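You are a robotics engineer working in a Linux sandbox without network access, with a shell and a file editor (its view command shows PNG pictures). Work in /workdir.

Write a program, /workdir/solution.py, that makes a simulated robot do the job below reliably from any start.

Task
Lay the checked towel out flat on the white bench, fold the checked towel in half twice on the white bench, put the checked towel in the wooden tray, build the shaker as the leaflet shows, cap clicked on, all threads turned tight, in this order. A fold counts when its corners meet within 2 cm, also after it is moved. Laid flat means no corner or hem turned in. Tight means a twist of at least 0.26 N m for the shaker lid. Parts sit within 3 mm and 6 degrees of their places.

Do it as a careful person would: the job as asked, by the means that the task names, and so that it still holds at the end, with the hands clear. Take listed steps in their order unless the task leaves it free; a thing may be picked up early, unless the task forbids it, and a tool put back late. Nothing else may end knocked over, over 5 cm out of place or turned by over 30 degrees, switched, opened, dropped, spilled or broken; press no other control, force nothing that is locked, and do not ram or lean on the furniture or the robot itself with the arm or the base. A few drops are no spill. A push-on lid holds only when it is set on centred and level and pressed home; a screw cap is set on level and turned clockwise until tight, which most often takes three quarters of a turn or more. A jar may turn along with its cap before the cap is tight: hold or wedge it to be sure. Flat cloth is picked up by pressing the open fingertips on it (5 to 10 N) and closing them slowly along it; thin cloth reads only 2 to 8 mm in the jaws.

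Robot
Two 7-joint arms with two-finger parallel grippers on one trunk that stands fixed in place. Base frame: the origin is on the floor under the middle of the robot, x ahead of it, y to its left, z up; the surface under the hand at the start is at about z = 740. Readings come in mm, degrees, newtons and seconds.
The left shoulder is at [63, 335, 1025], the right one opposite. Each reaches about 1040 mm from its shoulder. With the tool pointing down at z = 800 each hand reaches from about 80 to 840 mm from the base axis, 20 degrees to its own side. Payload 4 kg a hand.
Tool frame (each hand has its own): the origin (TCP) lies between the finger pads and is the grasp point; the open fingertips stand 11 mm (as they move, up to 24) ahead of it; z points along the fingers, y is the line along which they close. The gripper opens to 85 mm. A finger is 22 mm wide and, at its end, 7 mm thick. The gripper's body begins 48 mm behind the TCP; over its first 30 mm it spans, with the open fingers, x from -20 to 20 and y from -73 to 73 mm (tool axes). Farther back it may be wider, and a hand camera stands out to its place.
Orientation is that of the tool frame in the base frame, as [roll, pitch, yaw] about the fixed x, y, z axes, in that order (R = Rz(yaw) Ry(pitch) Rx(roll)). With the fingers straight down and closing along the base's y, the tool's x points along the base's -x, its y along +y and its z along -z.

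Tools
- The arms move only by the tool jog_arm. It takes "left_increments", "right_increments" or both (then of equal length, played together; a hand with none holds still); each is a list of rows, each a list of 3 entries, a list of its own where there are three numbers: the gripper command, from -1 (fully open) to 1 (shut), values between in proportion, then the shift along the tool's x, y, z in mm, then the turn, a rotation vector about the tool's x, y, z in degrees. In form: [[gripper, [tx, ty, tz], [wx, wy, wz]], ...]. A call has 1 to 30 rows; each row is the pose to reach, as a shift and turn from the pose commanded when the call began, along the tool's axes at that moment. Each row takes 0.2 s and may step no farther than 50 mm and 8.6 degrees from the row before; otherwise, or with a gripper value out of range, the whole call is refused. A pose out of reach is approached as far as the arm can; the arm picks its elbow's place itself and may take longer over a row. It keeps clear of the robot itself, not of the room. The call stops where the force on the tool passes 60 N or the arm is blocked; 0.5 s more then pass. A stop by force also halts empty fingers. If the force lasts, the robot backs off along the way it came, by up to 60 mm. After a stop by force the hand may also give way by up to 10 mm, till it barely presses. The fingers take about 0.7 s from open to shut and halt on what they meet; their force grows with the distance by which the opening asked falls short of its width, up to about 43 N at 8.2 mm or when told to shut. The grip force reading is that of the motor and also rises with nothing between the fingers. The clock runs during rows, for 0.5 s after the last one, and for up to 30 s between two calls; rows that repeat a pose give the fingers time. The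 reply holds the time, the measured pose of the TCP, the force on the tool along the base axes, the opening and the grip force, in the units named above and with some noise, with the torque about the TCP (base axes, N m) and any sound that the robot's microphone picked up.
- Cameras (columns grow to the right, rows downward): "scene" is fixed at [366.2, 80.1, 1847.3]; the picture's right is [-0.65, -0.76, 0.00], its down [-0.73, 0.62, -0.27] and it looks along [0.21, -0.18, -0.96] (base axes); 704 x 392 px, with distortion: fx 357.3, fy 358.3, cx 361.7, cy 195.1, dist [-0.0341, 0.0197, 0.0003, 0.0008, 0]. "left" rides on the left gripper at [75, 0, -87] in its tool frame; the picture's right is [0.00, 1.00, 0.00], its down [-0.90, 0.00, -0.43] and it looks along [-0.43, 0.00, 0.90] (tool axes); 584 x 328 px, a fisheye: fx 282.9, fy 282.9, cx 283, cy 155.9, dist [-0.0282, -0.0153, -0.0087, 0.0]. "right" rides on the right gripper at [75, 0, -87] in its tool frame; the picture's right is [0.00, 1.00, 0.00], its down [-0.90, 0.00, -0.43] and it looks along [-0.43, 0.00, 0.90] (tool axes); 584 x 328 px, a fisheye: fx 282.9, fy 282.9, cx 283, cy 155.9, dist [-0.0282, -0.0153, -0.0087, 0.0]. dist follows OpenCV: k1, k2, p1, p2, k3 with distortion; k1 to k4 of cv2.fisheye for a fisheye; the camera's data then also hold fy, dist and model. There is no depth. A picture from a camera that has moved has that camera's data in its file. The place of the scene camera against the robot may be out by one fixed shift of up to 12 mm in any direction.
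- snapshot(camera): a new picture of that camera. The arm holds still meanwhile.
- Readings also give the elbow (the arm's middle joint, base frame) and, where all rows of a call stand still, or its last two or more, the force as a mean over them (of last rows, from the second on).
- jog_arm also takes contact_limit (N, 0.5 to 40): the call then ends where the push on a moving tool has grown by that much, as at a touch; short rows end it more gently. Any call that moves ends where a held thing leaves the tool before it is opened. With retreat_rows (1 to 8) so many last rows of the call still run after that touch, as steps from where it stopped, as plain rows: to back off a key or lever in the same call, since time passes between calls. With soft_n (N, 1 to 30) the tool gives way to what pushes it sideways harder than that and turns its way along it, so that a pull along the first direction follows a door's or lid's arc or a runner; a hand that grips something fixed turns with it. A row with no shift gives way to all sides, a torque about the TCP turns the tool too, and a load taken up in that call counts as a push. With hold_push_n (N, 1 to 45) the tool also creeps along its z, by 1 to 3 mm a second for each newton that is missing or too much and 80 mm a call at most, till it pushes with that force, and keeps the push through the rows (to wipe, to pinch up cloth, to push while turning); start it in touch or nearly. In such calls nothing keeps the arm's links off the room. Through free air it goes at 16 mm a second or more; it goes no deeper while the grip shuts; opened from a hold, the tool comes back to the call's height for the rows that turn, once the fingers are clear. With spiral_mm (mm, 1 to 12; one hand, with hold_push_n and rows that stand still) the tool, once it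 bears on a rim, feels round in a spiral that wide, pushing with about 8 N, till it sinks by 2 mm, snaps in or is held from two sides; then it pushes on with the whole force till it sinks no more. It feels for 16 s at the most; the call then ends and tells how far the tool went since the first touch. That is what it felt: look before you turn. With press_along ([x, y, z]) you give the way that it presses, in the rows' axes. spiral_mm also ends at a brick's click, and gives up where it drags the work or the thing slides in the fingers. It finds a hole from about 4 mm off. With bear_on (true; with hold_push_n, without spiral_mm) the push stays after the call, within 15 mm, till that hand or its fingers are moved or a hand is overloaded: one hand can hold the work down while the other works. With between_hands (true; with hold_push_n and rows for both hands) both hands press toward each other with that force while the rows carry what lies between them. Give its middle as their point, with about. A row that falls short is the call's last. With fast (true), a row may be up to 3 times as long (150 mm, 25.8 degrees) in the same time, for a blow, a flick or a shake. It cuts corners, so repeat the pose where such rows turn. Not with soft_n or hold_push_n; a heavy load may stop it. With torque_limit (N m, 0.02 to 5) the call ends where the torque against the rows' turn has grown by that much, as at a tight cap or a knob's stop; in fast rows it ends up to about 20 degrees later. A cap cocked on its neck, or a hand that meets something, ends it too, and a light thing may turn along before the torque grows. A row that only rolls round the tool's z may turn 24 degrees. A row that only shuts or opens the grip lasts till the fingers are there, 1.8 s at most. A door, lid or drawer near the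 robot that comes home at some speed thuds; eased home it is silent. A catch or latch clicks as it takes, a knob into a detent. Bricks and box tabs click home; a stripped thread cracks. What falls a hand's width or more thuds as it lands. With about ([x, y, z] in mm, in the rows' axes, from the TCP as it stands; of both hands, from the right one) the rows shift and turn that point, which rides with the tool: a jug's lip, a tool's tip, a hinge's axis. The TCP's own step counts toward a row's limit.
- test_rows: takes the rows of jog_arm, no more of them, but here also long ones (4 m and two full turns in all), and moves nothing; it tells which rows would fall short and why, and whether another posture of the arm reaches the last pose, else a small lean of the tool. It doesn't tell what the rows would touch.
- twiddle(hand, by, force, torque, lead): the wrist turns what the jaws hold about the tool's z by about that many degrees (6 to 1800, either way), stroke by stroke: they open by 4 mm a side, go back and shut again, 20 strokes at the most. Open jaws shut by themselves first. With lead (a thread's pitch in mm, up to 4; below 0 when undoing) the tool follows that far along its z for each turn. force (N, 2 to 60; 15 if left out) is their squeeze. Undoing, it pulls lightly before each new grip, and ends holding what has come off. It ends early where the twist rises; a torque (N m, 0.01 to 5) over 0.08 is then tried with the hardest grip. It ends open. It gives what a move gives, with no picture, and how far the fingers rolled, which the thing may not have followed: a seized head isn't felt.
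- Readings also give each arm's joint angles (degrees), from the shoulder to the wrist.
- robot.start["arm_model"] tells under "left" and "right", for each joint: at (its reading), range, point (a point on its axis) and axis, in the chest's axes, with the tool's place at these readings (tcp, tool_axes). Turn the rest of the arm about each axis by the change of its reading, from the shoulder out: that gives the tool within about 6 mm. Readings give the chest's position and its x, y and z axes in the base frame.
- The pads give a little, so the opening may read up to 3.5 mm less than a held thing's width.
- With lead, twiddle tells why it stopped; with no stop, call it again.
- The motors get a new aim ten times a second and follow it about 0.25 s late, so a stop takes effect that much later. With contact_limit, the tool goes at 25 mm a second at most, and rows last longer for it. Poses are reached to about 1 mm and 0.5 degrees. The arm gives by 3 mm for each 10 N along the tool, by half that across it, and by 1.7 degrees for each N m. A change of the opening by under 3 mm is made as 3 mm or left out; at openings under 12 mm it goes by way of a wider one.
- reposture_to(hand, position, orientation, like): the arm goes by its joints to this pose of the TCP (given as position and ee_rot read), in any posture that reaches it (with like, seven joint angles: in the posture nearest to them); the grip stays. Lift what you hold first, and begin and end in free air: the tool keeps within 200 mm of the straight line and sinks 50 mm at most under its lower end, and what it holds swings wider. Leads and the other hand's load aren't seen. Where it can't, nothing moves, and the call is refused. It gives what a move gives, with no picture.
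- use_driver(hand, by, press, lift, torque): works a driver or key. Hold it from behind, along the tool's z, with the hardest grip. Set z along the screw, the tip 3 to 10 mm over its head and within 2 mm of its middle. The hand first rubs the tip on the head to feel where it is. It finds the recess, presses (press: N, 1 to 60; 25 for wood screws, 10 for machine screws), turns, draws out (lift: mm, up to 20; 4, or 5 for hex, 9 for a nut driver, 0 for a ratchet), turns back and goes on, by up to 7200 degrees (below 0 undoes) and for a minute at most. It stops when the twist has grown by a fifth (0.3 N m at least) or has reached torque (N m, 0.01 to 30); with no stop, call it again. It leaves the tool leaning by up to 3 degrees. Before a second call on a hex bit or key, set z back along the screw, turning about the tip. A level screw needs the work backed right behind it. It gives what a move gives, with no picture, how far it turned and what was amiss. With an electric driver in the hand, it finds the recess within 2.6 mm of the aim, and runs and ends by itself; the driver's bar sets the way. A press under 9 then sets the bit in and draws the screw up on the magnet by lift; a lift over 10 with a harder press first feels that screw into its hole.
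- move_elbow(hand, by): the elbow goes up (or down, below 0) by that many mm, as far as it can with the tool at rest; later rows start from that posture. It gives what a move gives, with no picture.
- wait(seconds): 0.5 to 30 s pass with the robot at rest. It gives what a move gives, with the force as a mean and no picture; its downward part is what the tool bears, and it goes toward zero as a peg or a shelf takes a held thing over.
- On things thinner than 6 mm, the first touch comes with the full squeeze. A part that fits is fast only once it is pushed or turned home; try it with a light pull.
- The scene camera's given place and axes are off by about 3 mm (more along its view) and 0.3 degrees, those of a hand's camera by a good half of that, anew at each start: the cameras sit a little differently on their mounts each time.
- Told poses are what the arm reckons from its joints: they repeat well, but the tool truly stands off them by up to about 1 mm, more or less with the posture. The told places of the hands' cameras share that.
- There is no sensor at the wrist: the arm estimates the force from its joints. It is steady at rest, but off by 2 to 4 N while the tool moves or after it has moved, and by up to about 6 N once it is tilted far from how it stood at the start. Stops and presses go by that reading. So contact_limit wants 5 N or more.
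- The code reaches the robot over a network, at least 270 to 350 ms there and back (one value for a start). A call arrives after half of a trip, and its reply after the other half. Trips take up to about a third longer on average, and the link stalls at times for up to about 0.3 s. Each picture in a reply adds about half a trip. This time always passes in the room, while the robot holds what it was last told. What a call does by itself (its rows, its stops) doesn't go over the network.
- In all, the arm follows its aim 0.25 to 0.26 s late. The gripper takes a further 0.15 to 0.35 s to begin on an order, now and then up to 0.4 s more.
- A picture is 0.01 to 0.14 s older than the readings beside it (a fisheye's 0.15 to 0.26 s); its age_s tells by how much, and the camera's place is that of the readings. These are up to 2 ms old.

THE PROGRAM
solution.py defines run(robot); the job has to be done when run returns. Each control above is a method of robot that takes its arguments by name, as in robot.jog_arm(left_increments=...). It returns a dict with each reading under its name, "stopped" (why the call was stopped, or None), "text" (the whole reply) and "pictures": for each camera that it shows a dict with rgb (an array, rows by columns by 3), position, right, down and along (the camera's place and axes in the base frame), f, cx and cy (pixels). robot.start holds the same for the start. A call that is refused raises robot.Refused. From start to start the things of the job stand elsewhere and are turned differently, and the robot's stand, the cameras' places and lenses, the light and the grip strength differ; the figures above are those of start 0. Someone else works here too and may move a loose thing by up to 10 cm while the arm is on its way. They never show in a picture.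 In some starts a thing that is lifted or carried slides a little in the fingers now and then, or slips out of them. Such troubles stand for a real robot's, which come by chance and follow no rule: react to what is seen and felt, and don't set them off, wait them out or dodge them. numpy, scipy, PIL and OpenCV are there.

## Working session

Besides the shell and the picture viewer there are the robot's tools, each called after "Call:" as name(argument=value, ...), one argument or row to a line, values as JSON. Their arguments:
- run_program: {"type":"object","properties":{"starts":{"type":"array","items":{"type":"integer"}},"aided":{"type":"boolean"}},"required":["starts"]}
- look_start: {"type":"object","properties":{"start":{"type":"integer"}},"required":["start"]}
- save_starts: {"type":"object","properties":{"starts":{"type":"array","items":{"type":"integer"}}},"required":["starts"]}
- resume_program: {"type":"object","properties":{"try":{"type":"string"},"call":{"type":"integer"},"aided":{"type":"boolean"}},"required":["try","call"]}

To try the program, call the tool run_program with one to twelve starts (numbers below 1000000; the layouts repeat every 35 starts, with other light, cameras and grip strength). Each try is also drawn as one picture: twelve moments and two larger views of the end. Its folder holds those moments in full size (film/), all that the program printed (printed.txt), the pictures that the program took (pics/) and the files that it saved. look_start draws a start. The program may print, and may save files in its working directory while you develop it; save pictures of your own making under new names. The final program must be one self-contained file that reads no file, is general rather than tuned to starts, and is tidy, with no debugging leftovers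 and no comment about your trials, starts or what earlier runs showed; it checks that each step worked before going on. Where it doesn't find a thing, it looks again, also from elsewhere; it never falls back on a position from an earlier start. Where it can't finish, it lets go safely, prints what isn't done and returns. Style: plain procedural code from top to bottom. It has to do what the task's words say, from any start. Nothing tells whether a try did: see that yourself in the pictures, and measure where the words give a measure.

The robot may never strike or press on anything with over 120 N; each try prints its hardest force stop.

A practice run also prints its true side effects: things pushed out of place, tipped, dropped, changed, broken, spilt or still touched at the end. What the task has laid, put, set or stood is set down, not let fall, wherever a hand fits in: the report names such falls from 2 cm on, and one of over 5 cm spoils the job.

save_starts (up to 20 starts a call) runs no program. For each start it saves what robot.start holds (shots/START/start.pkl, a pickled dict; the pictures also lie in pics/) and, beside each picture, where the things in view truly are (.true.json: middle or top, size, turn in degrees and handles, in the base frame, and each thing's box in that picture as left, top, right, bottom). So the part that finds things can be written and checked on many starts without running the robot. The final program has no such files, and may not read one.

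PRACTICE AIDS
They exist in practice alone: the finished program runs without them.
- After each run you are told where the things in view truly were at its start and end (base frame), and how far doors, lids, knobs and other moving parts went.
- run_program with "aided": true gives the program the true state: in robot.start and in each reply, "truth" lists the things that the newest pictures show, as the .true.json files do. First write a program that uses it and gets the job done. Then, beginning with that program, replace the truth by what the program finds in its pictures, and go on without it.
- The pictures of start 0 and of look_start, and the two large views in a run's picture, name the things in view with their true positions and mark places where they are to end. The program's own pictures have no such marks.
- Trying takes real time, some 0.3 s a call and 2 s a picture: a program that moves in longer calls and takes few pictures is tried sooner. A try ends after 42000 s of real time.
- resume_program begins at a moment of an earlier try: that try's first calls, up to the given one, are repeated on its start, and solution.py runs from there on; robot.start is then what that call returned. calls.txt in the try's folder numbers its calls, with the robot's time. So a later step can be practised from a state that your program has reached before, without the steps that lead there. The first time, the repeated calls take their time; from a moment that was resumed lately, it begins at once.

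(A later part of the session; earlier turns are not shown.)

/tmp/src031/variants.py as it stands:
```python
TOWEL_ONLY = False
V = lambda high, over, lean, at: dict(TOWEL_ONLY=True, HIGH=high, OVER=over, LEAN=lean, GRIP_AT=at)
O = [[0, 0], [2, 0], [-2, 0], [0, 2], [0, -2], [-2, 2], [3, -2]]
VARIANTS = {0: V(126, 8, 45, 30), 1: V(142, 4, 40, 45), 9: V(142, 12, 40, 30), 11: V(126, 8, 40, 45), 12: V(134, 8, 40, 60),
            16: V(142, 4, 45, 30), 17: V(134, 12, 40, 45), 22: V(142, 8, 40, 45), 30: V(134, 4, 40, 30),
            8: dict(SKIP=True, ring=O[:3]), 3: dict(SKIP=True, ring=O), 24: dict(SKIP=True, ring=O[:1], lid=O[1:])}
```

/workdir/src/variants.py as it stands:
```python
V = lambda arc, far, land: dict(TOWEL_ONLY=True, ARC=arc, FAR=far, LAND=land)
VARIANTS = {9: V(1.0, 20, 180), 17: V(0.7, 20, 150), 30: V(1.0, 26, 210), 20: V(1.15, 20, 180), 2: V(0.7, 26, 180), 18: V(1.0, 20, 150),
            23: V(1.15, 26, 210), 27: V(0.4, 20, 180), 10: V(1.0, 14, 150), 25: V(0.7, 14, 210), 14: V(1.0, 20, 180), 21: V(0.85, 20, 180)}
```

View /tmp/v.png

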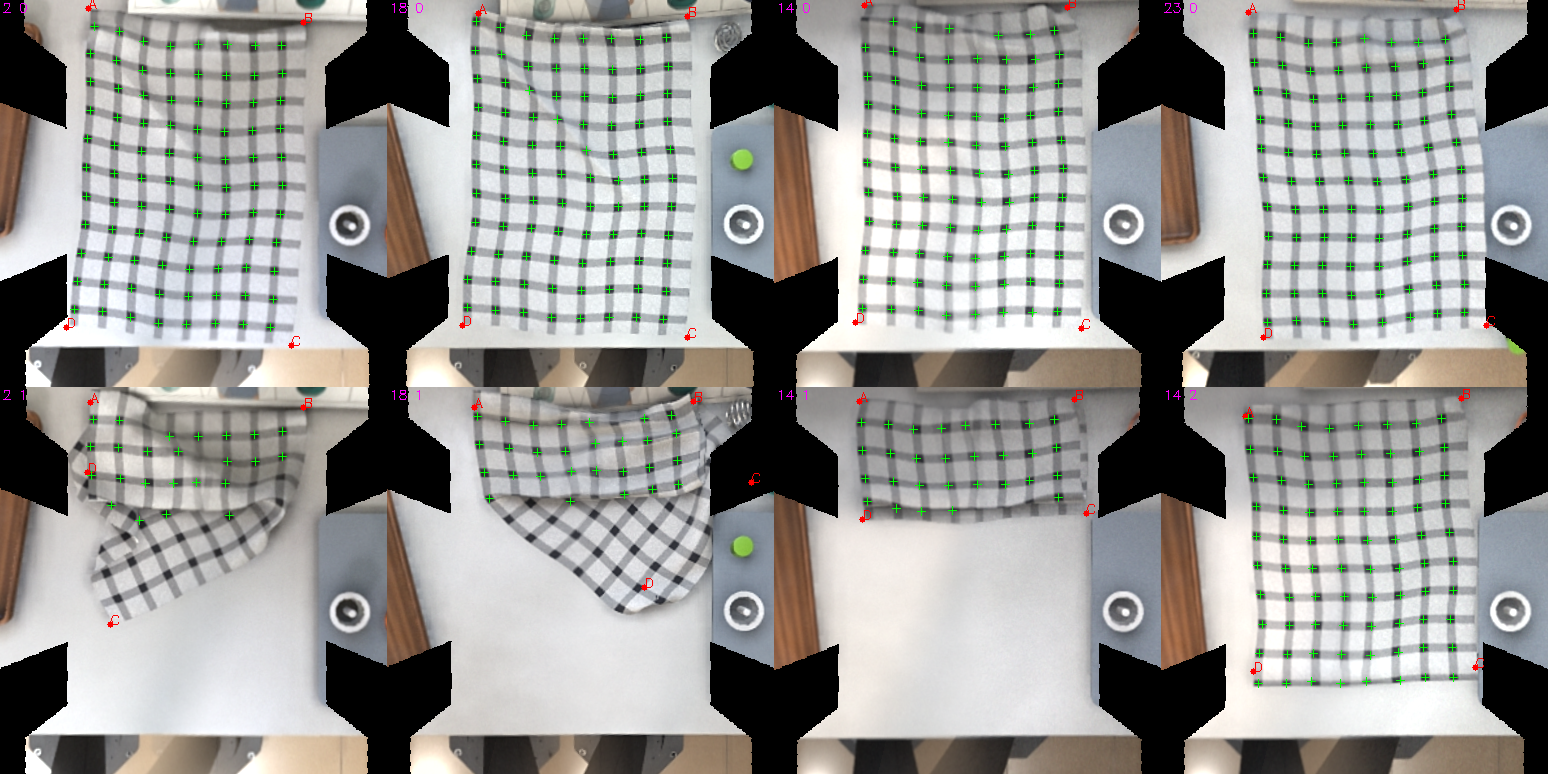

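```bash
cd /workdir; wc -l src/*.py; cat src/a_motion.py
```

```text
  229 src/a_motion.py
  347 src/b_eyes.py
  518 src/c_towel.py
  491 src/d_shaker.py
    3 src/variants.py
  131 src/z_dev.py
 1719 total
"""Lays the towel flat, folds it twice, puts it in the tray and builds the shaker. Units: mm, degrees, newtons."""
import math
import re

import cv2
import numpy as np
from scipy.optimize import least_squares, minimize
from scipy.spatial.transform import Rotation

TOP = 740.0
UP = np.array([0.0, 0.0, 1.0])
HANDS = ("left", "right")
SHOULDER = {"left": np.array([63.0, 335.0, 1025.0]), "right": np.array([63.0, -335.0, 1025.0])}
UPRIGHT = (0, 0, 0)

now = {}    # the robot, its last reply, what it has heard, and the opening last asked of each hand
aim = {}    # the yaw and tilt with which each hand carries the cloth
scene = {}  # what the cameras have found


class Trouble(Exception):
    """A step has not worked."""


# ---------------------------------------------------------------- geometry

def unit(v):
    return np.array(v, float) / np.linalg.norm(v)


def heading(angle):
    return np.array([math.cos(math.radians(angle)), math.sin(math.radians(angle)), 0.0])


def bearing(v):
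    return math.degrees(math.atan2(v[1], v[0]))


def left_of(v):
    return np.array([-v[1], v[0]])


def turn(vector):
    return Rotation.from_rotvec(np.asarray(vector, float), degrees=True).as_matrix()


def turn_vector(r):
    return Rotation.from_matrix(r).as_rotvec(degrees=True)


def down(yaw):
    """Fingers straight down, with the hand's camera on the side that yaw points to."""
    return turn(UP * yaw) @ np.diag([1.0, -1.0, -1.0])


def yaw_across(direction, near):
    """The yaw nearest to near at which the fingers close along this direction."""
    return (bearing(direction) - near) % 180 - 90 + near


def tip_reach(opening):
    """How far the fingertips stand ahead of the TCP."""
    return math.sqrt(57 ** 2 - (opening / 2 - 5.5) ** 2) - 33


def wrist_span(hand, p, r):
    return np.linalg.norm(p - 309.5 * r[:, 2] - SHOULDER[hand])


def lean(hand, p, yaw, tilt=UPRIGHT):
    """Fingers down and tilted as asked, leant further where the wrist would be too far from the shoulder or too near."""
    axis, r, angle = heading(bearing(p - SHOULDER[hand]) - 90), turn(tilt) @ down(yaw), 0.0
    while wrist_span(hand, p, turn(axis * angle) @ r) > 720 and angle < 75:
        angle += 0.5
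    while wrist_span(hand, p, turn(axis * angle) @ r) < 290 and angle > -45:
        angle -= 0.5
    return turn(axis * angle) @ r


def by_tips(hand, tips, yaw, tilt=UPRIGHT, opening=0):
    """The pose that has the point between the fingertips at tips."""
    r = lean(hand, tips + 24 * UP, yaw, tilt)
    return tips - tip_reach(opening) * r[:, 2], r, opening


def by_finger(point, r, opening, side):
    """The pose that has the tip of one finger at this point; the other lies to this side along the tool's y."""
    return point - r[:, 2] * tip_reach(opening) + side * r[:, 1] * opening / 2, r, opening


def rolled(hand, tips, roll):
    """Fingers closing sideways and pointing to the left by roll."""
    for pitch in np.arange(0, 30.5, 0.5):
        tilt = turn([roll, 0, 0]) @ turn([0, pitch, 0])
        r = tilt @ down(0)
        if wrist_span(hand, tips - 24 * r[:, 2], r) >= 296:
            break
    return lean(hand, tips + 24 * UP, 0, turn_vector(tilt))


def line(p0, r0, p, r, opening, step=45, count=1):
    """The poses along a straight way, in at least count rows."""
    w = turn_vector(r @ r0.T)
    count = max(count, math.ceil(np.linalg.norm(p - p0) / step), math.ceil(np.linalg.norm(w) / 7.5))
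    return [(p0 + (p - p0) * k / count, turn(w * k / count) @ r0, opening) for k in range(1, count + 1)]


def tool_pose(hand, angles):
    model = now["robot"].start["arm_model"][hand]
    r, p = np.eye(3), np.array(now["robot"].start["chest position"], float)
    for axis, point, at, angle in zip(model["axis"], model["point"], model["at"], angles):
        step = turn(unit(axis) * (angle - at))
        p, r = p + r @ (point - step @ point), r @ step
    return r @ model["tcp"] + p, r @ np.array(model["tool_axes"]).T


def upright_posture(hand, p, r):
    """Joint angles for this pose with the elbow up."""
    model = now["robot"].start["arm_model"][hand]
    limits = np.array(model["range"])

    def miss(angles):
        position, orientation = tool_pose(hand, angles)
        return np.r_[position - p, 5 * turn_vector(orientation @ r.T), 0.05 * angles[2]]
    best = None
    for roll in (0, 110, -110):
        first = [bearing(p - SHOULDER[hand]) * model["axis"][0][2], 25, 0, 85, 0, 70, roll]
        fit = least_squares(miss, first, bounds=(limits[:, 0] + 3, limits[:, 1] - 3), max_nfev=40)
        if best is None or fit.cost < best.cost - 0.1:
            best = fit
        if best.cost < 0.05:
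            break
    return best.x


# ---------------------------------------------------------------- readings and motion

def pos(hand):
    return np.array(now["reply"][hand + "_position"], float)


def rot(hand):
    return Rotation.from_euler("xyz", now["reply"][hand + "_ee_rot"], degrees=True).as_matrix()


def tip(hand, opening=0):
    return pos(hand) + tip_reach(opening) * rot(hand)[:, 2]


def gap(hand):
    return now["reply"][hand + "_finger_gap"]


def here(hand, opening, shift=(0, 0, 0)):
    return pos(hand) + shift, rot(hand), opening


def call(control, **arguments):
    """Runs one of the robot's controls, and gives the reason why it stopped, or an empty text."""
    now["reply"] = reply = getattr(now["robot"], control)(**arguments)
    log_reply(control, arguments, reply)  #dev
    now["heard"] += "".join(re.findall(r"heard:.*", reply["text"]))
    stopped = reply["stopped"] or ""
    if "blocked" in stopped or "passed its limit" in stopped:
        raise Trouble("an arm met something on its way")
    return stopped


def rows_to(hand, path):
    p0, r0 = pos(hand), rot(hand)
    return [[float(np.clip(1 - opening / 42.5, -1, 1)), (r0.T @ (p - p0)).tolist(), turn_vector(r0.T @ r).tolist()]
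            for p, r, opening in path]


def play(paths, **options):
    """Takes one hand or both through lists of (position, orientation, opening). Gives the reason for a stop."""
    fine = {hand: [here(hand, 0)] for hand in paths}
    for poses in zip(*paths.values()):
        count = max(len(line(*fine[hand][-1][:2], *pose, 48)) for hand, pose in zip(paths, poses))
        for hand, pose in zip(paths, poses):
            fine[hand] += line(*fine[hand][-1][:2], *pose, 48, count)
    stopped = call("jog_arm", **{hand + "_increments": rows_to(hand, path[1:31]) for hand, path in fine.items()}, **options)
    now.update({hand: path[:31][-1][2] for hand, path in fine.items()})
    done = int(re.search(r"row (\d+)|$", stopped)[1] or 30)
    still_held = "left the tool" in stopped and all(gap(hand) > 0.4 for hand in paths)
    rest = {hand: path[done + 1:] for hand, path in fine.items() if path[done + 1:]}
    if stopped and not still_held:
        return stopped
    return play(rest, **options) if rest else ""


def move(hand, p, r=None, opening=None, step=45, **options):
    r, opening = rot(hand) if r is None else r, now[hand] if opening is None else opening
    return play({hand: line(pos(hand), rot(hand), np.array(p, float), r, opening, step)}, **options)


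def glide(goals):
    """Straight ways for one hand or both, ending together."""
    play({hand: [goal] for hand, goal in goals.items()})


def swing(hand, p, r):
    """Goes to a pose by the joints, and ends with the elbow up."""
    p = np.array(p, float)
    try:
        call("reposture_to", hand=hand, position=p.tolist(), like=upright_posture(hand, p, r).tolist(),
             orientation=Rotation.from_matrix(r).as_euler("xyz", degrees=True).tolist())
    except now["robot"].Refused:
        log("    >> REFUSED swing", hand, p.round())  #dev
        move(hand, p, r)


def jaws(hand, opening):
    play({hand: [here(hand, opening)]})


def sink(hand, z, limit=6):
    """Goes gently down to this height. Tells whether it touched something on the way."""
    return "changed by" in move(hand, np.r_[pos(hand)[:2], z], step=2.5, contact_limit=limit)


def bear(paths, newtons, **options):
    """Presses with this force over and above what the hands read in free air."""
    idle = np.mean([now["reply"][hand + "_force"][2] for hand in paths])
    return play(paths, hold_push_n=float(np.clip(newtons + idle, max(4, newtons - 3), min(45, newtons + 8))), **options)


def downward(hand):
    return (-rot(hand)[2]).tolist()
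```

```bash
cd /workdir; cat src/z_dev.py; cat variants.py; cat build.py; cat ed.py
```

```text
import time, traceback
LOG = open("log.txt", "w")
DEV = dict(n=0, pics=0, tag="", t0=time.time())
SHORT = {"wire mixing ball": "ball", "strainer": "strainer", "carry ring": "ring", "shaker lid": "lid", "spout cap": "cap", "shaker bottle": "bottle"}


def log(*a):
    print(*a, file=LOG, flush=True)


def log_reply(control, arguments, reply):
    DEV["n"] += 1
    who = [f.name for f in traceback.extract_stack()[:-2] if f.name not in ("play", "move", "call")][-2:]
    for h in HANDS:
        if arguments.get("hand") == h or h + "_increments" in arguments:
            log(DEV["n"], "t", reply["t"], h[0], reply[h + "_position"], [round(v) for v in reply[h + "_ee_rot"]], "F", reply[h + "_force"], "gap", reply[h + "_finger_gap"], reply[h + "_finger_force"], "q", [round(v) for v in reply[h + "_joint angles"]], "el", [round(v) for v in reply[h + "_elbow"]], "/".join(who), reply["stopped"] or "")
    for text in reply["text"].split("\n"):
        if text and not text.startswith(("t:", "left_", "right_", "chest", "left joints allow", "right joints allow", "hardest", "stops so far", "stopped")):
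            log("    !!", text)


def mark(tag):
    DEV["tag"] = tag


def log_snap(hand, reply):
    DEV["n"] += 1
    log(DEV["n"], "snap", hand, gap(hand), DEV["tag"])
    for t in reply.get("truth", []):
        if t["name"] == "checked towel":
            log("   TW", DEV["tag"], DEV["n"], [[int(a) for a in c] for c in t["own_corners"]], t["lies_open"], t["top_z"])
        elif t["name"] in SHORT:
            log("   AT", SHORT[t["name"]], t["centre"], t["tilt"], t["yaw"], t["foot_top_z"])
        elif t["name"] == "linen tray":
            log("   TR", t["top"], t["yaw"] + 90)


def tw(tag, hand):
    mark(tag)
    snap(hand)
    mark("")


def which(robot):
    st = robot.start
    v = np.array(st["left_position"][:2] + st["right_position"][:2] + list(st["pictures"]["scene"]["position"]) + list(st["pictures"]["right"]["position"]) + list(st["pictures"]["left"]["position"]))
    s = min(TAB, key=lambda s: np.linalg.norm(np.array(TAB[s]) - v))
    return s if np.linalg.norm(np.array(TAB[s]) - v) < 2 else None


def dump_towel():
    p = np.array([scene["edge"] + 200, scene["middle"][1] - 280, 1000])
    rise(); swing("right", p, lean("right", p, 0))
    p = np.r_[scene["middle"] + [0, 100], 1000]
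    move("left", np.r_[max(pos("left")[0], 380), pos("left")[1], 960]); swing("left", p, lean("left", p, -90)); jaws("left", 85)
    outline = towel_outline([snap("left")], scene["middle"], 330)
    if outline is not None and outline.mean(0)[1] < tray_rim(0, 500):
        c = outline[np.linalg.norm(outline - outline.mean(0), axis=1).argmin()]
        pinch({"left": (c, -90)}, 60)
        sweep({"left": np.r_[c, 1130]}, 9)
        sweep({"left": np.r_[scene["tray"][0] + [0, 60], 1130]}, 9)
        sweep({"left": np.r_[scene["tray"][0] + [0, 40], 830]}, 8)
        let_go(["left"], 50, 160)


def trials(name, offsets):
    grip = None
    for off in offsets:
        if grip is None:
            grip = grasp(name)
            if not bring(name, grip, scene["work"]):
                grip = None
                continue
        work = scene["work"]
        scene["work"] = work + off
        ok = seat(name, grip)
        scene["work"] = work
        log("    >> TRIAL", name, off, ok)
        if ok:
            z = TOP + SEATS[name][0] + grip[2] + 0.3
            play({"right": [(np.r_[work + grip[:2], z], rot("right"), 72)] * 4 + [(np.r_[work + grip[:2], z], rot("right"), 0)] * 5})
            if off is offsets[-1]:
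                jaws("right", 72); rise(); del loose[name]
                return
            move("right", pos("right") + 45 * UP, step=10)
        else:
            rise(TOP + 190 + grip[2])
            set_down(name, grip, side_place())
            grip = None


def trial_run(v):
    stand_bottle()
    fit("strainer", set_on)
    true_up_camera()
    for name in ("ring", "lid"):
        if v.get(name):
            trials(name, v[name])


def dev_run(steps):
    s = which(now["robot"])
    v = VARIANTS.get(s, {})
    globals().update(v)
    log("    >> variant", s, v)
    try:
        try:
            if v.get("SKIP"):
                make_room(find_scene())
                raise Trouble("skipped")
            for name, step in steps[:4]:
                log("    >> STEP", name, now["reply"]["t"])
                step()
        except Trouble as e:
            log("    !! TROUBLE", e, [f.name for f in traceback.extract_tb(e.__traceback__)])
            print("TROUBLE", e)
            if not v.get("SKIP"):
                tw("trouble", "left"); snap("right")
                let_go_safely()
            if not TOWEL_ONLY:
                dump_towel()
        if not TOWEL_ONLY:
            log("    >> STEP shaker", now["reply"]["t"])
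            trial_run(v) if v.get("ring") or v.get("lid") else build_shaker()
        log("    >> STEP end", now["reply"]["t"])
    except Exception as e:
        log("    !! EXC", traceback.format_exc())
        print("EXC", traceback.format_exc().split("\n")[-2][:100])
        let_go_safely()
import sys,re
src=''.join(open('/workdir/src/'+f).read() for f in('a_motion.py','b_eyes.py','c_towel.py','d_shaker.py'))
if sys.argv[1]=='dev':
    src+=open('/workdir/src/z_dev.py').read()+'\n\n'+open('/workdir/which.py').readline()+open('/workdir/src/variants.py').read()
else:
    src=''.join(l for l in src.splitlines(True) if not l.rstrip().endswith('#dev'))
open(sys.argv[2] if len(sys.argv)>2 else '/workdir/solution.py','w').write(src)
def sub(f,a,b):
    s=open(f).read(); assert s.count(a)>=1,(f,a[:60]); open(f,'w').write(s.replace(a,b,1))
def between(f,a,b,new):
    s=open(f).read(); i=s.index(a); j=s.index(b,i); open(f,'w').write(s[:i]+new+s[j:])
A='/workdir/src/a_motion.py';C='/workdir/src/c_towel.py';B='/workdir/src/b_eyes.py';D='/workdir/src/d_shaker.py';Z='/workdir/src/z_dev.py'cat: variants.py: No such file or directory
```

```bash
cd /workdir; cat src/c_towel.py
```

```text
# ---------------------------------------------------------------- holding cloth

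def clamp(hands):
    """Shuts the fingers with their full force, which they only reach once they are off the bench."""
    play({hand: [here(hand, 6), here(hand, 6, 3 * UP), here(hand, 0, 3 * UP), here(hand, 0, 3 * UP)] for hand in hands})
    for _ in range(3):
        weak = [hand for hand in hands if now["reply"][hand + "_finger_force"] < 19]
        if weak:
            play({hand: [here(hand, gap(hand) + 4, UP), here(hand, 0, UP), here(hand, 0, UP)] for hand in weak})


def pinch(spots, opening):
    """Presses the open fingertips on the cloth at {hand: (place, yaw)} and closes them along it."""
    aim.update({hand: (yaw, UPRIGHT) for hand, (place, yaw) in spots.items()})
    glide({hand: by_tips(hand, np.r_[place, TOP + 60], yaw, opening=opening) for hand, (place, yaw) in spots.items()})
    for opening in (opening, opening + 6, opening + 12):
        goals = {hand: by_tips(hand, np.r_[place, TOP + 8], yaw, opening=opening) for hand, (place, yaw) in spots.items()}
        play({hand: line(pos(hand), rot(hand), *goal, step=99, count=3) + [goal] * 2 for hand, goal in goals.items()})
        closing = [opening] * 3 + list(np.linspace(opening, 13, (opening - 8) // 5))
        bear({hand: [here(hand, g, rot(hand)[:, 2] * (tip_reach(opening) - tip_reach(g))) for g in closing] for hand in spots}, 7)
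        clamp(list(spots))
        spots = {hand: spots[hand] for hand in spots if gap(hand) < 0.5}
        if not spots:
            return
        play({hand: [here(hand, opening + 6)] * 2 for hand in spots})
    raise Trouble("the fingers did not catch the towel")


def sweep(goals, count, power=1.0, yaws=None, tilt=None):
    """Carries pinched cloth to {hand: fingertips}. With a power over 1 it goes across early and up or down late."""
    paths = {}
    for hand, goal in goals.items():
        start, (yaw0, tilt0) = tip(hand), aim[hand]
        aim[hand] = yaw1, tilt1 = yaws[hand] if yaws else yaw0, tilt0 if tilt is None else tilt
        offset = turn_vector(rot(hand) @ by_tips(hand, start, yaw0, tilt0)[1].T)
        paths[hand] = []
        for s in np.arange(1, count + 1) / count:
            tips = start + (goal - start) * [1 - (1 - s) ** power, 1 - (1 - s) ** power, s]
            r = by_tips(hand, tips, yaw0 + (yaw1 - yaw0) * s, np.multiply(tilt0, 1 - s) + np.multiply(tilt1, s))[1]
            r = turn(offset * (1 - s)) @ r
            paths[hand].append((tips - 24 * r[:, 2], r, 0))
    play(paths)
    check_held(goals)


def check_held(hands):
    if any(gap(hand) < 0.4 for hand in hands):
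        raise Trouble("the towel slipped out of the fingers")


def has_layers(hand, count):
    return 0.88 * count < gap(hand) < count + 3


def let_go(hands, opening, rise=80):
    play({hand: [here(hand, opening)] * 3 + line(pos(hand), rot(hand), *here(hand, opening, (UP - rot(hand)[:, 2]) * rise / 2), count=5)
          for hand in hands})


def scoop(hand, place, inward, opening):
    """Takes the cloth by an edge that lies on the bench: one finger holds it down while the other slides in under it."""
    def pose(g, lead=0):
        tilt = np.cross(np.r_[inward, 0], UP) * min(10, math.degrees(math.asin(2 / (g + 7))))
        p, r, _ = by_tips(hand, np.r_[place + inward * (opening - 10 - g / 2), TOP + 9], yaw_across(inward, 0), tilt, g)
        return p, r, max(13, g - lead)
    first = pose(opening)
    move(hand, first[0] + 50 * UP, first[1], opening)
    play({hand: line(pos(hand), rot(hand), *first, count=3) + [first] * 2})
    closing = [pose(g, 5) for g in np.linspace(opening, 13, (opening - 8) // 5)]
    bear({hand: [first] * 3 + closing}, 7, press_along=downward(hand))
    clamp([hand])
    log("    >> scoop", gap(hand))  #dev
    return has_layers(hand, 2)


def grip_overhang(hand, place, inward, r, opening, way, bite, layers):
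    """Takes a hem that hangs over the bench's edge by its two faces, or else lets it be. The lower fingertip follows way: (inward, z)."""
    side = np.sign(r[:2, 1] @ inward)
    drift = 1.3 * (r[:2, 2] - inward * (r[:2, 2] @ inward)) / -r[2, 2]

    def pose(s, z, g=opening):
        return by_finger(np.r_[place + inward * s + drift * (TOP + 8 - z), z], r, g, side)
    entry = pose(*way[0])
    move(hand, pose(way[0][0], TOP + 50)[0], r, opening)
    move(hand, pose(way[0][0], TOP + 8)[0])
    if move(hand, entry[0], step=5, contact_limit=10):
        deepest = way[0][1] + pos(hand)[2] - entry[0][2] + 2
        log("    !! deepest", deepest)  #dev
        if deepest > TOP - 10:
            raise Trouble("there is no room for the fingers beside the bench")
        way = [(s, max(z, deepest)) for s, z in way]
    play({hand: line(pos(hand), rot(hand), *pose(*way[1]), count=3) + [pose(*point) for point in way[2:] + way[-1:]]})
    tw("under", hand)  #dev
    last, z = way[-1]
    closing = [pose(last + (bite - last) * s, z, opening + (13 - opening) * s) for s in (0.2, 0.4, 0.6, 0.8, 1, 1)]
    play({hand: closing + [pose(bite, z, 0)] * 3})
    if now["reply"][hand + "_finger_force"] < 19:
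        clamp([hand])
    log("    >> overhang", gap(hand))  #dev
    if has_layers(hand, layers):
        return True
    play({hand: closing[::-1] + [pose(*point) for point in way[::-1]] + [pose(way[0][0], TOP + 50)]})
    return False


def slide_off(hand, way):
    """Opens a little, with the lower finger kept still, and draws the fingers out sideways."""
    tips, r = tip(hand), rot(hand)
    return [by_finger(tips + [way * s, 0, 0], r, 13, -1) for s in (0, 0, *range(0, 50, 5))]


def smooth(hand, place, inward):
    """Strokes the top layer out to this place with the shut fingertips, and presses it down there."""
    def pose(s, z):
        tips = np.r_[place + inward * s, z]
        r = rolled(hand, tips, 5)
        return tips - 24 * r[:, 2], r, 0
    tips = tip(hand) + [0, 10, 45]
    stroke = [pose(40, TOP + z) for z in (65, 65, 40, 20)] + [pose(s, TOP + 14) for s in range(40, -1, -8)]
    play({hand: [(tips - 24 * stroke[0][1][:, 2], stroke[0][1], now[hand])] + stroke})
    bear({hand: [here(hand, 0)] * 4}, 9, press_along=downward(hand))
    play({hand: [here(hand, 0, z * UP) for z in (5, 15, 50)]})


# ---------------------------------------------------------------- the towel

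LONG, WIDE = 452.0, 314.0
ASIDE = 29  #dev
FAR = 20  #dev
HIGH = 134  #dev
ARC = 1.0  #dev
LAND = 180  #dev


def look_pose(hand, centre):
    """A pose beside centre from which the hand's camera looks straight down."""
    side = 1 if hand == "left" else -1
    return np.r_[centre + [0, side * 165], TOP + 260], turn([-25 * side, 0, 0]) @ down(-90 * side), 85


def look_down(centre):
    goals = {hand: look_pose(hand, np.array(centre, float)) for hand in HANDS}
    for hand in reversed(HANDS):
        if np.linalg.norm(turn_vector(goals[hand][1] @ rot(hand).T)) > 50:
            swing(hand, *goals[hand][:2])
    glide(goals)
    return [snap(hand) for hand in HANDS]


def find_scene():
    """Finds the towel, the bench's front edge, the foot of the leaflet and the tray."""
    first = [prepared(now["robot"].start["pictures"][hand], 85) for hand in HANDS]
    if now["reply"]["right_joint angles"][1] < 0 or now["reply"]["right_elbow"][1] < -450:
        call("move_elbow", hand="right", by=120)
    swing("left", [430, 200, 1080], down(-120))
    first.append(snap("left"))
    outline = towel_outline(first, (550, -100), 450)
    centres = [(520, -100), (520, 80), (520, -250)]
    if outline is not None:
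        centres.insert(0, outline.mean(0))
    for _ in range(6):
        centre = centres.pop(0)
        mark("start")  #dev
        pics = look_down(centre)
        outline = towel_outline(pics, centre, 330)
        if outline is not None and np.linalg.norm(outline.mean(0) - centre) < 25:
            break
        if outline is not None:
            centres.insert(0, outline.mean(0))
        if not centres:
            raise Trouble("the towel was not found")
    if outline is None:
        raise Trouble("the towel was not found")
    middle, near = outline.mean(0), outline[:, 0].min()
    edge = front_edge(pics, middle[1], near - 150, near + 25) or front_edge(look_down(centre - [80, 0]), middle[1], near - 220, near + 25)
    if edge is None:
        raise Trouble("the bench's edge was not found")
    scene.update(middle=middle, outline=outline, edge=edge, foot=leaflet_foot(pics, middle[1], edge + 385, edge + 560))
    scene["tray"] = tray_pose(first + pics, middle + [30, 320], edge) or look_at_tray(middle + [30, 320])
    log("    >> scene", middle.round(), round(edge, 1), [round(scene["foot"](middle[1] + y)) for y in (-156, 156)], scene["tray"])  #dev
    return pics


def look_at_tray(guess):
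    for shift in ((0, -50), (0, 70), (110, 0), (-90, 0)):
        p = np.r_[guess + shift, TOP + 280]
        swing("left", p, lean("left", p, -90))
        mark("tray")  #dev
        tray = tray_pose([snap("left")], guess, scene["edge"])
        if tray:
            log("    >> tray", tray)  #dev
            return tray
    raise Trouble("the tray was not found")


def tray_rim(near, far):
    """The y of the tray's rightmost point between these distances from the bench's edge."""
    centre, angle = scene["tray"]
    corners = [centre + (a * heading(angle) + b * heading(angle + 90))[:2] for a, b in ((-145, 110), (-145, -110), (145, -110), (145, 110))]
    rim = np.vstack([np.linspace(a, b, 40) for a, b in zip(corners, corners[1:])])
    return rim[(rim[:, 0] > scene["edge"] + near) & (rim[:, 0] < scene["edge"] + far), 1].min(initial=1000)


def nudge_tray():
    """Slides the tray a little to the left where it leaves the towel too little room. Tells whether it did."""
    need = min(40, scene["middle"][1] + max(191 - tray_rim(-50, 240), 161 - tray_rim(-50, LONG + 13)))
    log("    >> nudge", round(need))  #dev
    if need < 8:
        return False
    centre, angle = scene["tray"]
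    pose = lambda s, z: by_tips("left", np.r_[centre, TOP + z] + s * heading(angle + 90), angle - 90, opening=85)
    move("left", *pose(60, 140))
    move("left", *pose(60, 16), step=20)
    move("left", *pose(93 + need, 16), step=6, contact_limit=25)
    play({"left": [here("left", 85, shift) for shift in ((0, -12, 0), (0, -12, 120))]})
    scene["tray"] = look_at_tray(centre + [0, need])
    return True


def abreast(y, x, z):
    """Both hands side by side about y, as far apart as they hold the towel."""
    half = min(WIDE - 26, np.linalg.norm(tip("left") - tip("right"))) / 2
    return {"left": np.array([x, y + half, z]), "right": np.array([x, y - half, z])}


def pinch_row(cells, row, left, right, opening):
    """Pinches the towel with both hands, at these offsets (away, to the left) from the two outer squares of a row."""
    a, b = check_at(cells, row, 7)[0], check_at(cells, row, 0)[0]
    across = unit(a - b)
    axes = np.array([-left_of(across), across])
    pinch({"left": (a + left @ axes, yaw_across(axes[0], -90)), "right": (b + right @ axes, yaw_across(axes[0], 90))}, opening)


def shake_out(pics, y):
    """Lifts the crumpled towel at two squares on its far side, so that its flaps fall open, and lays it down again."""
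    outline = towel_outline(pics, scene["middle"], 330)
    if outline is None:
        raise Trouble("the towel was lost from sight")
    dots = np.array([p for pic in pics for p in dark_checks(pic, TOP + 4)])

    def square(offset):
        nearest = dots[np.linalg.norm(dots - outline.mean(0) - offset, axis=1).argmin()]
        return dots[np.linalg.norm(dots - nearest, axis=1) < 14].mean(0)
    left, right = square((34, 129)) + [11, -7], square((72, -140)) + [8, -18]
    log("    >> lift", left.round(), right.round())  #dev
    pinch({"left": (left, -90), "right": (right, 90)}, 50)
    edge, half = scene["edge"], (left[1] - right[1] - 4) / 2
    sweep({"left": np.r_[left + [-33, 0], TOP + 290], "right": np.array([left[0] - 33, right[1] + 4, TOP + 325])}, 12)
    sweep({"left": np.array([edge + 380, y + half, TOP + 270]), "right": np.array([edge + 380, y - half, TOP + 305])}, 7)
    sweep({"left": np.array([edge + 125, y + half, TOP + 35]), "right": np.array([edge + 90, y - half, TOP + 60])}, 14, 1.35)
    let_go(HANDS, 45)


def untuck(cells):
    """Lifts the far part of the towel and lays it down toward the robot, which draws a hem out from under it."""
    pinch_row(cells, 3, (0, -13), (0, -13), 50)
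    x, y, _ = (tip("left") + tip("right")) / 2
    sweep(abreast(y, x + 20, TOP + 200), 10)
    sweep(abreast(y, x + 70, TOP + 185), 4)
    sweep(abreast(y, x - 70, TOP + 20), 12, 1.2)
    let_go(HANDS, 45)


def drape(cells, reach, y):
    """Hangs the towel by the ends of its far hem in front of the bench, and draws it up over the edge."""
    def hold(columns, aside):
        seen = [column for column in columns if (0, column) in cells] or columns[:1]
        column = next((column for column in seen if reach[column] >= 26), seen[0])
        return 14 if reach[column] >= 26 else -10, aside if column == columns[0] else PITCH * (column - columns[0])
    edge = scene["edge"]
    far = min(scene["foot"](y - WIDE / 2) + 2, scene["foot"](y + WIDE / 2) + 2, edge + LONG + 13)
    pinch_row(cells, 0, hold((7, 6, 5), -5), hold((0, 1, 2), -19), 46)
    held = abreast(y, 0, 0)
    to = lambda x, z: {hand: held[hand] + [x, 0, z] for hand in HANDS}
    sweep(to(edge - 25, TOP + 445), 22, 0.8, {"left": -90, "right": 90})
    sweep(to(edge - 20, TOP + 260), 6)
    sweep(to(far - 32, TOP + 25), 22)
    sweep(to(far - 32, TOP + 8), 2)
    play({hand: [here(hand, 14, (x, 0, 0)) for x in (0, 0, 5.5, 11, 16.5, 22)]
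          + [here(hand, 30, (22 - 17 * s, 0, 70 * s)) for s in (0.25, 0.5, 0.75, 1)] for hand in HANDS})


def row_counts(cells, rows):
    return np.array([sum((row, column) in cells for column in range(8)) for row in range(rows)])


def lay_flat(pics):
    y = min(scene["middle"][1] - 9, tray_rim(-50, LONG + 13) - WIDE / 2)
    cells, draped = {}, False
    for _ in range(8):
        counts = row_counts(cells, 10)
        reach = hem_reach(pics, cells) if cells else np.zeros(8)
        hem_out = (abs(reach - 34) < 5).sum() >= 3
        log("    >> rows", counts, reach)  #dev
        if draped and hem_out and counts.min() >= 7 and counts.sum() >= 78:
            scene["cells"] = cells
            return
        try:
            if counts[:4].sum() < 18:
                draped = False
                shake_out(pics, y - 9)
            elif draped and not hem_out and counts[:6].sum() >= 42:
                draped = False
                untuck(cells)
            else:
                draped = True
                drape(cells, reach, y)
        except Trouble:
            log("    !! flat step failed")  #dev
            draped = False
            let_go_safely()
        mark("flat" if draped else "l1")  #dev
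        pics = look_down((scene["edge"] + (220 if draped else 200), y))
        cells = lattice(pics, TOP + 2.5)
    raise Trouble("the towel would not lie flat")


def fold_across():
    """Lifts the towel by its middle line, so that it hangs doubled, and draws it on to the bench with its hems overhanging."""
    edge = scene["edge"]
    y = min(scene["middle"][1], tray_rim(-50, 240) - 183)
    pinch_row(scene["cells"], 5, (4, -13), (5, 16), 44)
    span, skew = np.linalg.norm(tip("left") - tip("right")), 10
    left = y + WIDE / 2 - 18
    to = lambda x, z: {"left": np.array([x, left, z]), "right": np.array([x, left - span, z])}
    sweep(to(tip("left")[0], TOP + 250), 10, yaws={"left": -90, "right": 90})
    sweep(to(edge - 40, TOP + 250), 9)
    sweep(to(edge - 20, TOP + 160), 4)
    goals, slant = to(edge + 184, TOP + 12), math.degrees(skew / span)
    goals["right"][0] += skew
    sweep(goals, 18, yaws={"left": slant - 90, "right": slant + 90}, tilt=(0, 20, 0))
    let_go(HANDS, 30)
    for shift in (165, 130):
        mark("f1")  #dev
        scene["cells"] = lattice(look_down((max(edge + shift, 235 + shift), y)), TOP + 6)
        counts = row_counts(scene["cells"], 8)
        log("    >> rows", counts)  #dev
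        if counts[1:5].sum() >= 26 and counts[6:].sum() <= 3:
            return
    raise Trouble("the first fold is not even")


def carry(goals, rolls, count):
    """Carries the flap to {hand: fingertips}, while the hands roll to {hand: roll}."""
    paths = {}
    for hand, goal in goals.items():
        start, roll = tip(hand), now[hand + " roll"]
        offset = turn_vector(rot(hand) @ rolled(hand, start, roll).T)
        paths[hand] = []
        for s in np.arange(1, count + 1) / count:
            tips = start + (goal - start) * s
            r = turn(offset * (1 - s)) @ rolled(hand, tips, roll + (rolls[hand] - roll) * s)
            paths[hand].append((tips - 24 * r[:, 2], r, 0))
        now[hand + " roll"] = rolls[hand]
    play(paths)
    check_held(goals)


def take_left_side(cells):
    """The left hand takes the two overhanging corners while the right holds the towel down. Then that takes the first fold's left end."""
    edge, ahead, leftward = scene["edge"], np.array([1.0, 0]), np.array([0, 1.0])
    square, away, across = check_at(cells, 5, 7)
    corner = np.array([edge - 16, (square - 22 * away + 7 * across)[1]])
    above = np.r_[corner + 20, TOP + 120]
    swing("left", above, rolled("left", above, -28))
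    square = check_at(cells, 0, 7)[0]
    above = np.r_[square + [0, -145], TOP + 190]
    swing("right", above, lean("right", above, 0))
    play({"right": [by_tips("right", np.r_[square - 20 * away - 30 * across, TOP + z], 0, (0, 15, 0)) for z in (60, 60, 30, 12, 12)]})
    bear({"right": [here("right", 0)] * 4}, 9, press_along=downward("right"), bear_on=True)
    way = [(-16, TOP - 34), (11, TOP - 33), (11, TOP - 20), (14, TOP - 5), (19, TOP + 7)]
    r = rolled("left", np.r_[corner, TOP], -28)
    if not any(grip_overhang("left", corner + shift, -leftward, r, 85, way, 26, 2) for shift in ((0, 0), (1, 4), (2, -4), (0, 9))):
        raise Trouble("the fingers did not catch the two corners")
    tw("c shut", "left")  #dev
    move("right", pos("right") + 25 * UP, step=10)
    for attempt in range(4):
        above = np.r_[square + [0, -15], TOP + 110]
        move("right", above, lean("right", above, 0), 50)
        seen = end_check(snap("right"), square, ahead, leftward)
        log("    >> rod end moved", None if seen is None else (seen - square).round())  #dev
        if seen is not None and np.linalg.norm(seen - square) < 30:
            square = seen
        if scoop("right", square - 9 * away + (5 + 2 * attempt) * across, -across, 44 + 4 * attempt):
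            return
        let_go(["right"], 44, 40)
    raise Trouble("the fingers did not catch the end of the fold")


def slid_by(pics, corner, along):
    """How far the lower half has slid to the left at its near and its far end, going by its outer squares."""
    dots = np.array([p for pic in pics for p in dark_checks(pic, TOP + 4)]).reshape(-1, 2) - corner
    ahead, off = dots @ along, dots @ left_of(along) - 32
    outer = (off > -24) & (off < 7) & (ahead > 5) & (ahead < 240)
    halves = [off[outer & half] for half in (ahead < 120, ahead >= 120)]
    log("    >> outer", [h.round() for h in halves])  #dev
    return [np.median(half if len(half) else off[outer]) if outer.any() else 0 for half in halves]


def fold_along():
    """Turns the left half over on to the right one like a page, and aims it at where the lower corners are seen."""
    square, away, across = check_at(scene["cells"], 5, 0)
    near = square - 22 * away - 32 * across
    take_left_side(scene["cells"])
    span = np.linalg.norm((tip("right") - tip("left"))[:2]) + 2
    now.update({"left roll": -28, "right roll": 0})

    def flap(x, y, z, far_y, far_z, left_roll, right_roll, count):
        far = np.array([x + math.sqrt(span ** 2 - (far_y - y) ** 2 - (far_z - z) ** 2), far_y, TOP + far_z])
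        carry({"left": np.array([x, y, TOP + z]), "right": far}, {"left": left_roll, "right": right_roll}, count)
    x, y = scene["edge"] + 35, tip("left")[1] - 8
    rest = max(min(tray_rim(-50, 240) - 212, scene["middle"][1] - 36), near[1] + 30)
    flap(x, y, 45, (y + tip("right")[1]) / 2, 48, -20, -10, 6)
    flap(x, rest + 255, 76, rest + 252, 79, -10, -5, 8)
    flap(x, rest + 182, HIGH, rest + 179, 145, 0, 0, 6)
    mark("f2 top")  #dev
    ahead, leftward = np.array([1.0, 0]), np.array([0, 1.0])
    near = end_check(snap("left"), np.array([x - 5, rest + 36]), -ahead, -leftward)
    far = end_check(snap("right"), np.array([x + 200, rest + 20]), ahead, -leftward)
    log("    >> base", near, far)  #dev
    if near is None and far is None:
        raise Trouble("the towel's lower half was not seen")
    near, far = far - [203, -20] if near is None else near, near + [203, -20] if far is None else far
    along = unit(far - near)
    near, far = near - 25 * along - 32 * left_of(along), far + 3 * along - 32 * left_of(along)

    def approach(short, z, far_z, roll, count):
        along = unit(far - near)
        x, y = near + ASIDE * left_of(along)
        flap(x, y + short, z, (far + FAR * left_of(along))[1] + short, z + 3 + ARC * (far_z - z - 3), roll, roll * 8 / 7, count)
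    approach(132, HIGH - 6, 142, 0, 2)
    approach(92, 84, 126, 13, 4)
    for short, z, far_z, roll, count in ((52, 42, 104, 26, 5), (22, 22, 70, 31, 4)):
        log("    >> corners", near.round(), far.round())  #dev
        approach(short, z, far_z, roll, count)
        mark("f2 pull")  #dev
        slid = slid_by([snap(hand) for hand in HANDS], near, unit(far - near))
        near, far = near + leftward * slid[0], far + leftward * slid[1]
    log("    >> corners", near.round(), far.round())  #dev
    approach(7, 15, 42, 34, 3)
    approach(0, 12, 15, 35, 3)
    tw("f2 laid", "left")  #dev
    play({"left": slide_off("left", -1), "right": slide_off("right", 1)})
    tw("f2 open", "left")  #dev
    along = unit(far - near)
    across = left_of(along)
    move("right", pos("right") + [25, 0, 50])
    smooth("left", near + 22 * along + 16 * across, across)
    above = np.r_[max(near[0] + 80, 380), near[1] + 300, TOP + 220]
    move("left", above, lean("left", above, 0), 85)
    smooth("right", far - 25 * along + 14 * across, across)
    scene["packet"] = look_at_packet("right", (near + far) / 2 + across * WIDE / 4, 0, TOP + 9)


def look_at_packet(hand, guess, yaw, z):
    """The middle of the twice-folded towel and the direction of its long side, from the squares of its top layer."""
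    for shift, height in ((25, 230), (-20, 190), (60, 230)):
        p = np.r_[guess + shift * heading(yaw)[:2], TOP + height]
        move(hand, p, lean(hand, p, yaw), 85)
        mark("packet")  #dev
        cells = lattice([snap(hand)], z)
        if cells:
            rows, columns = np.array(list(cells)).max(0)
            middle, along, across = check_at(cells, max(rows - 2, rows / 2), 0)
            middle = middle + across * (WIDE / 4 - 5)
            log("    >> packet", rows, columns, len(cells), middle.round(), round(bearing(along)), "off", round((middle - guess) @ across))  #dev
            if 3 <= rows <= 5 and columns <= 4:
                return middle, along
    log("    !! packet not recognised")  #dev
    return guess, heading(0)[:2]  #dev
    raise Trouble("the folded towel does not look right")


def put_in_tray():
    """Slides the packet a little over the bench's edge, takes all its layers there, and lays it down in the tray."""
    edge, (middle, along) = scene["edge"], scene["packet"]
    centre, angle = scene["tray"] = look_at_tray(scene["tray"][0])
    x, y = middle + along * LONG / 4
    stop = min(x + 11, edge + 210)
    hem = np.array([stop - 11 - LONG / 2, middle[1] - WIDE / 4 + 27])

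    def slant(yaw, back):
        return turn_vector(turn(heading(yaw + 90) * -back) @ turn(heading(yaw) * -16))
    slope = 42 if edge > 300 else 37
    r = turn(slant(0, slope)) @ down(-90)
    aside = np.array([x + 32, y - 170, TOP + 220])
    move("right", aside, lean("right", aside, 0), 70)
    swing("left", np.r_[hem + [10, 0], TOP + 130], r)
    push = [(x + 32, z) for z in (90, 60, 25, 8, 2, 2)] + [(s, 2) for s in (*np.linspace(x + 32, stop, 12), stop)]
    play({"right": [by_tips("right", np.array([s, y, TOP + z]), 0, opening=70) for s, z in push]})
    tw("t pushed", "left")  #dev
    way = [(-9, TOP - 33), (19, TOP - 32), (19, TOP - 18), (19, TOP - 5), (22, TOP + 7)]
    while not grip_overhang("left", hem, np.array([1.0, 0]), r, 77 if slope < 40 else 72, way, 27, 4):
        hem = hem - [8, 0]
        if hem[0] < edge - 55:
            raise Trouble("the fingers did not catch all the layers")
        move("right", pos("right") - [8, 0, 0], step=4)
    tw("t pinched", "left")  #dev
    play({"right": [here("right", 70, shift) for shift in ((6, 0, 8), (8, 0, 50), (40, -200, 190))]})
    aim["left"] = (-90, slant(0, slope))
    sweep({"left": np.r_[tip("left")[:2] + [170, 0], TOP + 290]}, 15, 0.8, tilt=slant(0, 0))
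    along = heading(angle)[:2]
    sweep({"left": np.r_[centre + LAND * along, TOP + 290]}, 14, yaws={"left": angle - 90}, tilt=slant(angle, 0))
    tw("t hang", "left")  #dev
    sweep({"left": np.r_[centre + LAND * along, TOP + 255]}, 3)
    sweep({"left": np.r_[centre - 86 * along - 44 * left_of(along), TOP + 15]}, 22, 1.2, tilt=slant(angle, 30))
    tw("t laid", "left")  #dev
    tips, r = tip("left"), rot("left")
    side = np.sign(r[:2, 1] @ along)
    retreat = [(6, 0, 13), (6, 0, 13), (10, 0, 20), (10, 0, 26), (10, 0, 26)] + [(10 + 4 * k, 7 * k, 26) for k in range(1, 9)]
    play({"left": [by_finger(tips + np.r_[-along * back, z], r, opening, side) for back, z, opening in retreat]})
    middle, along = look_at_packet("left", scene["tray"][0], -90, TOP + 14)
    log("    >> in tray", (middle - scene["tray"][0]).round())  #dev
    return  #dev
    if np.linalg.norm(middle - scene["tray"][0]) > 45:
        raise Trouble("the towel does not lie well inside the tray")
```

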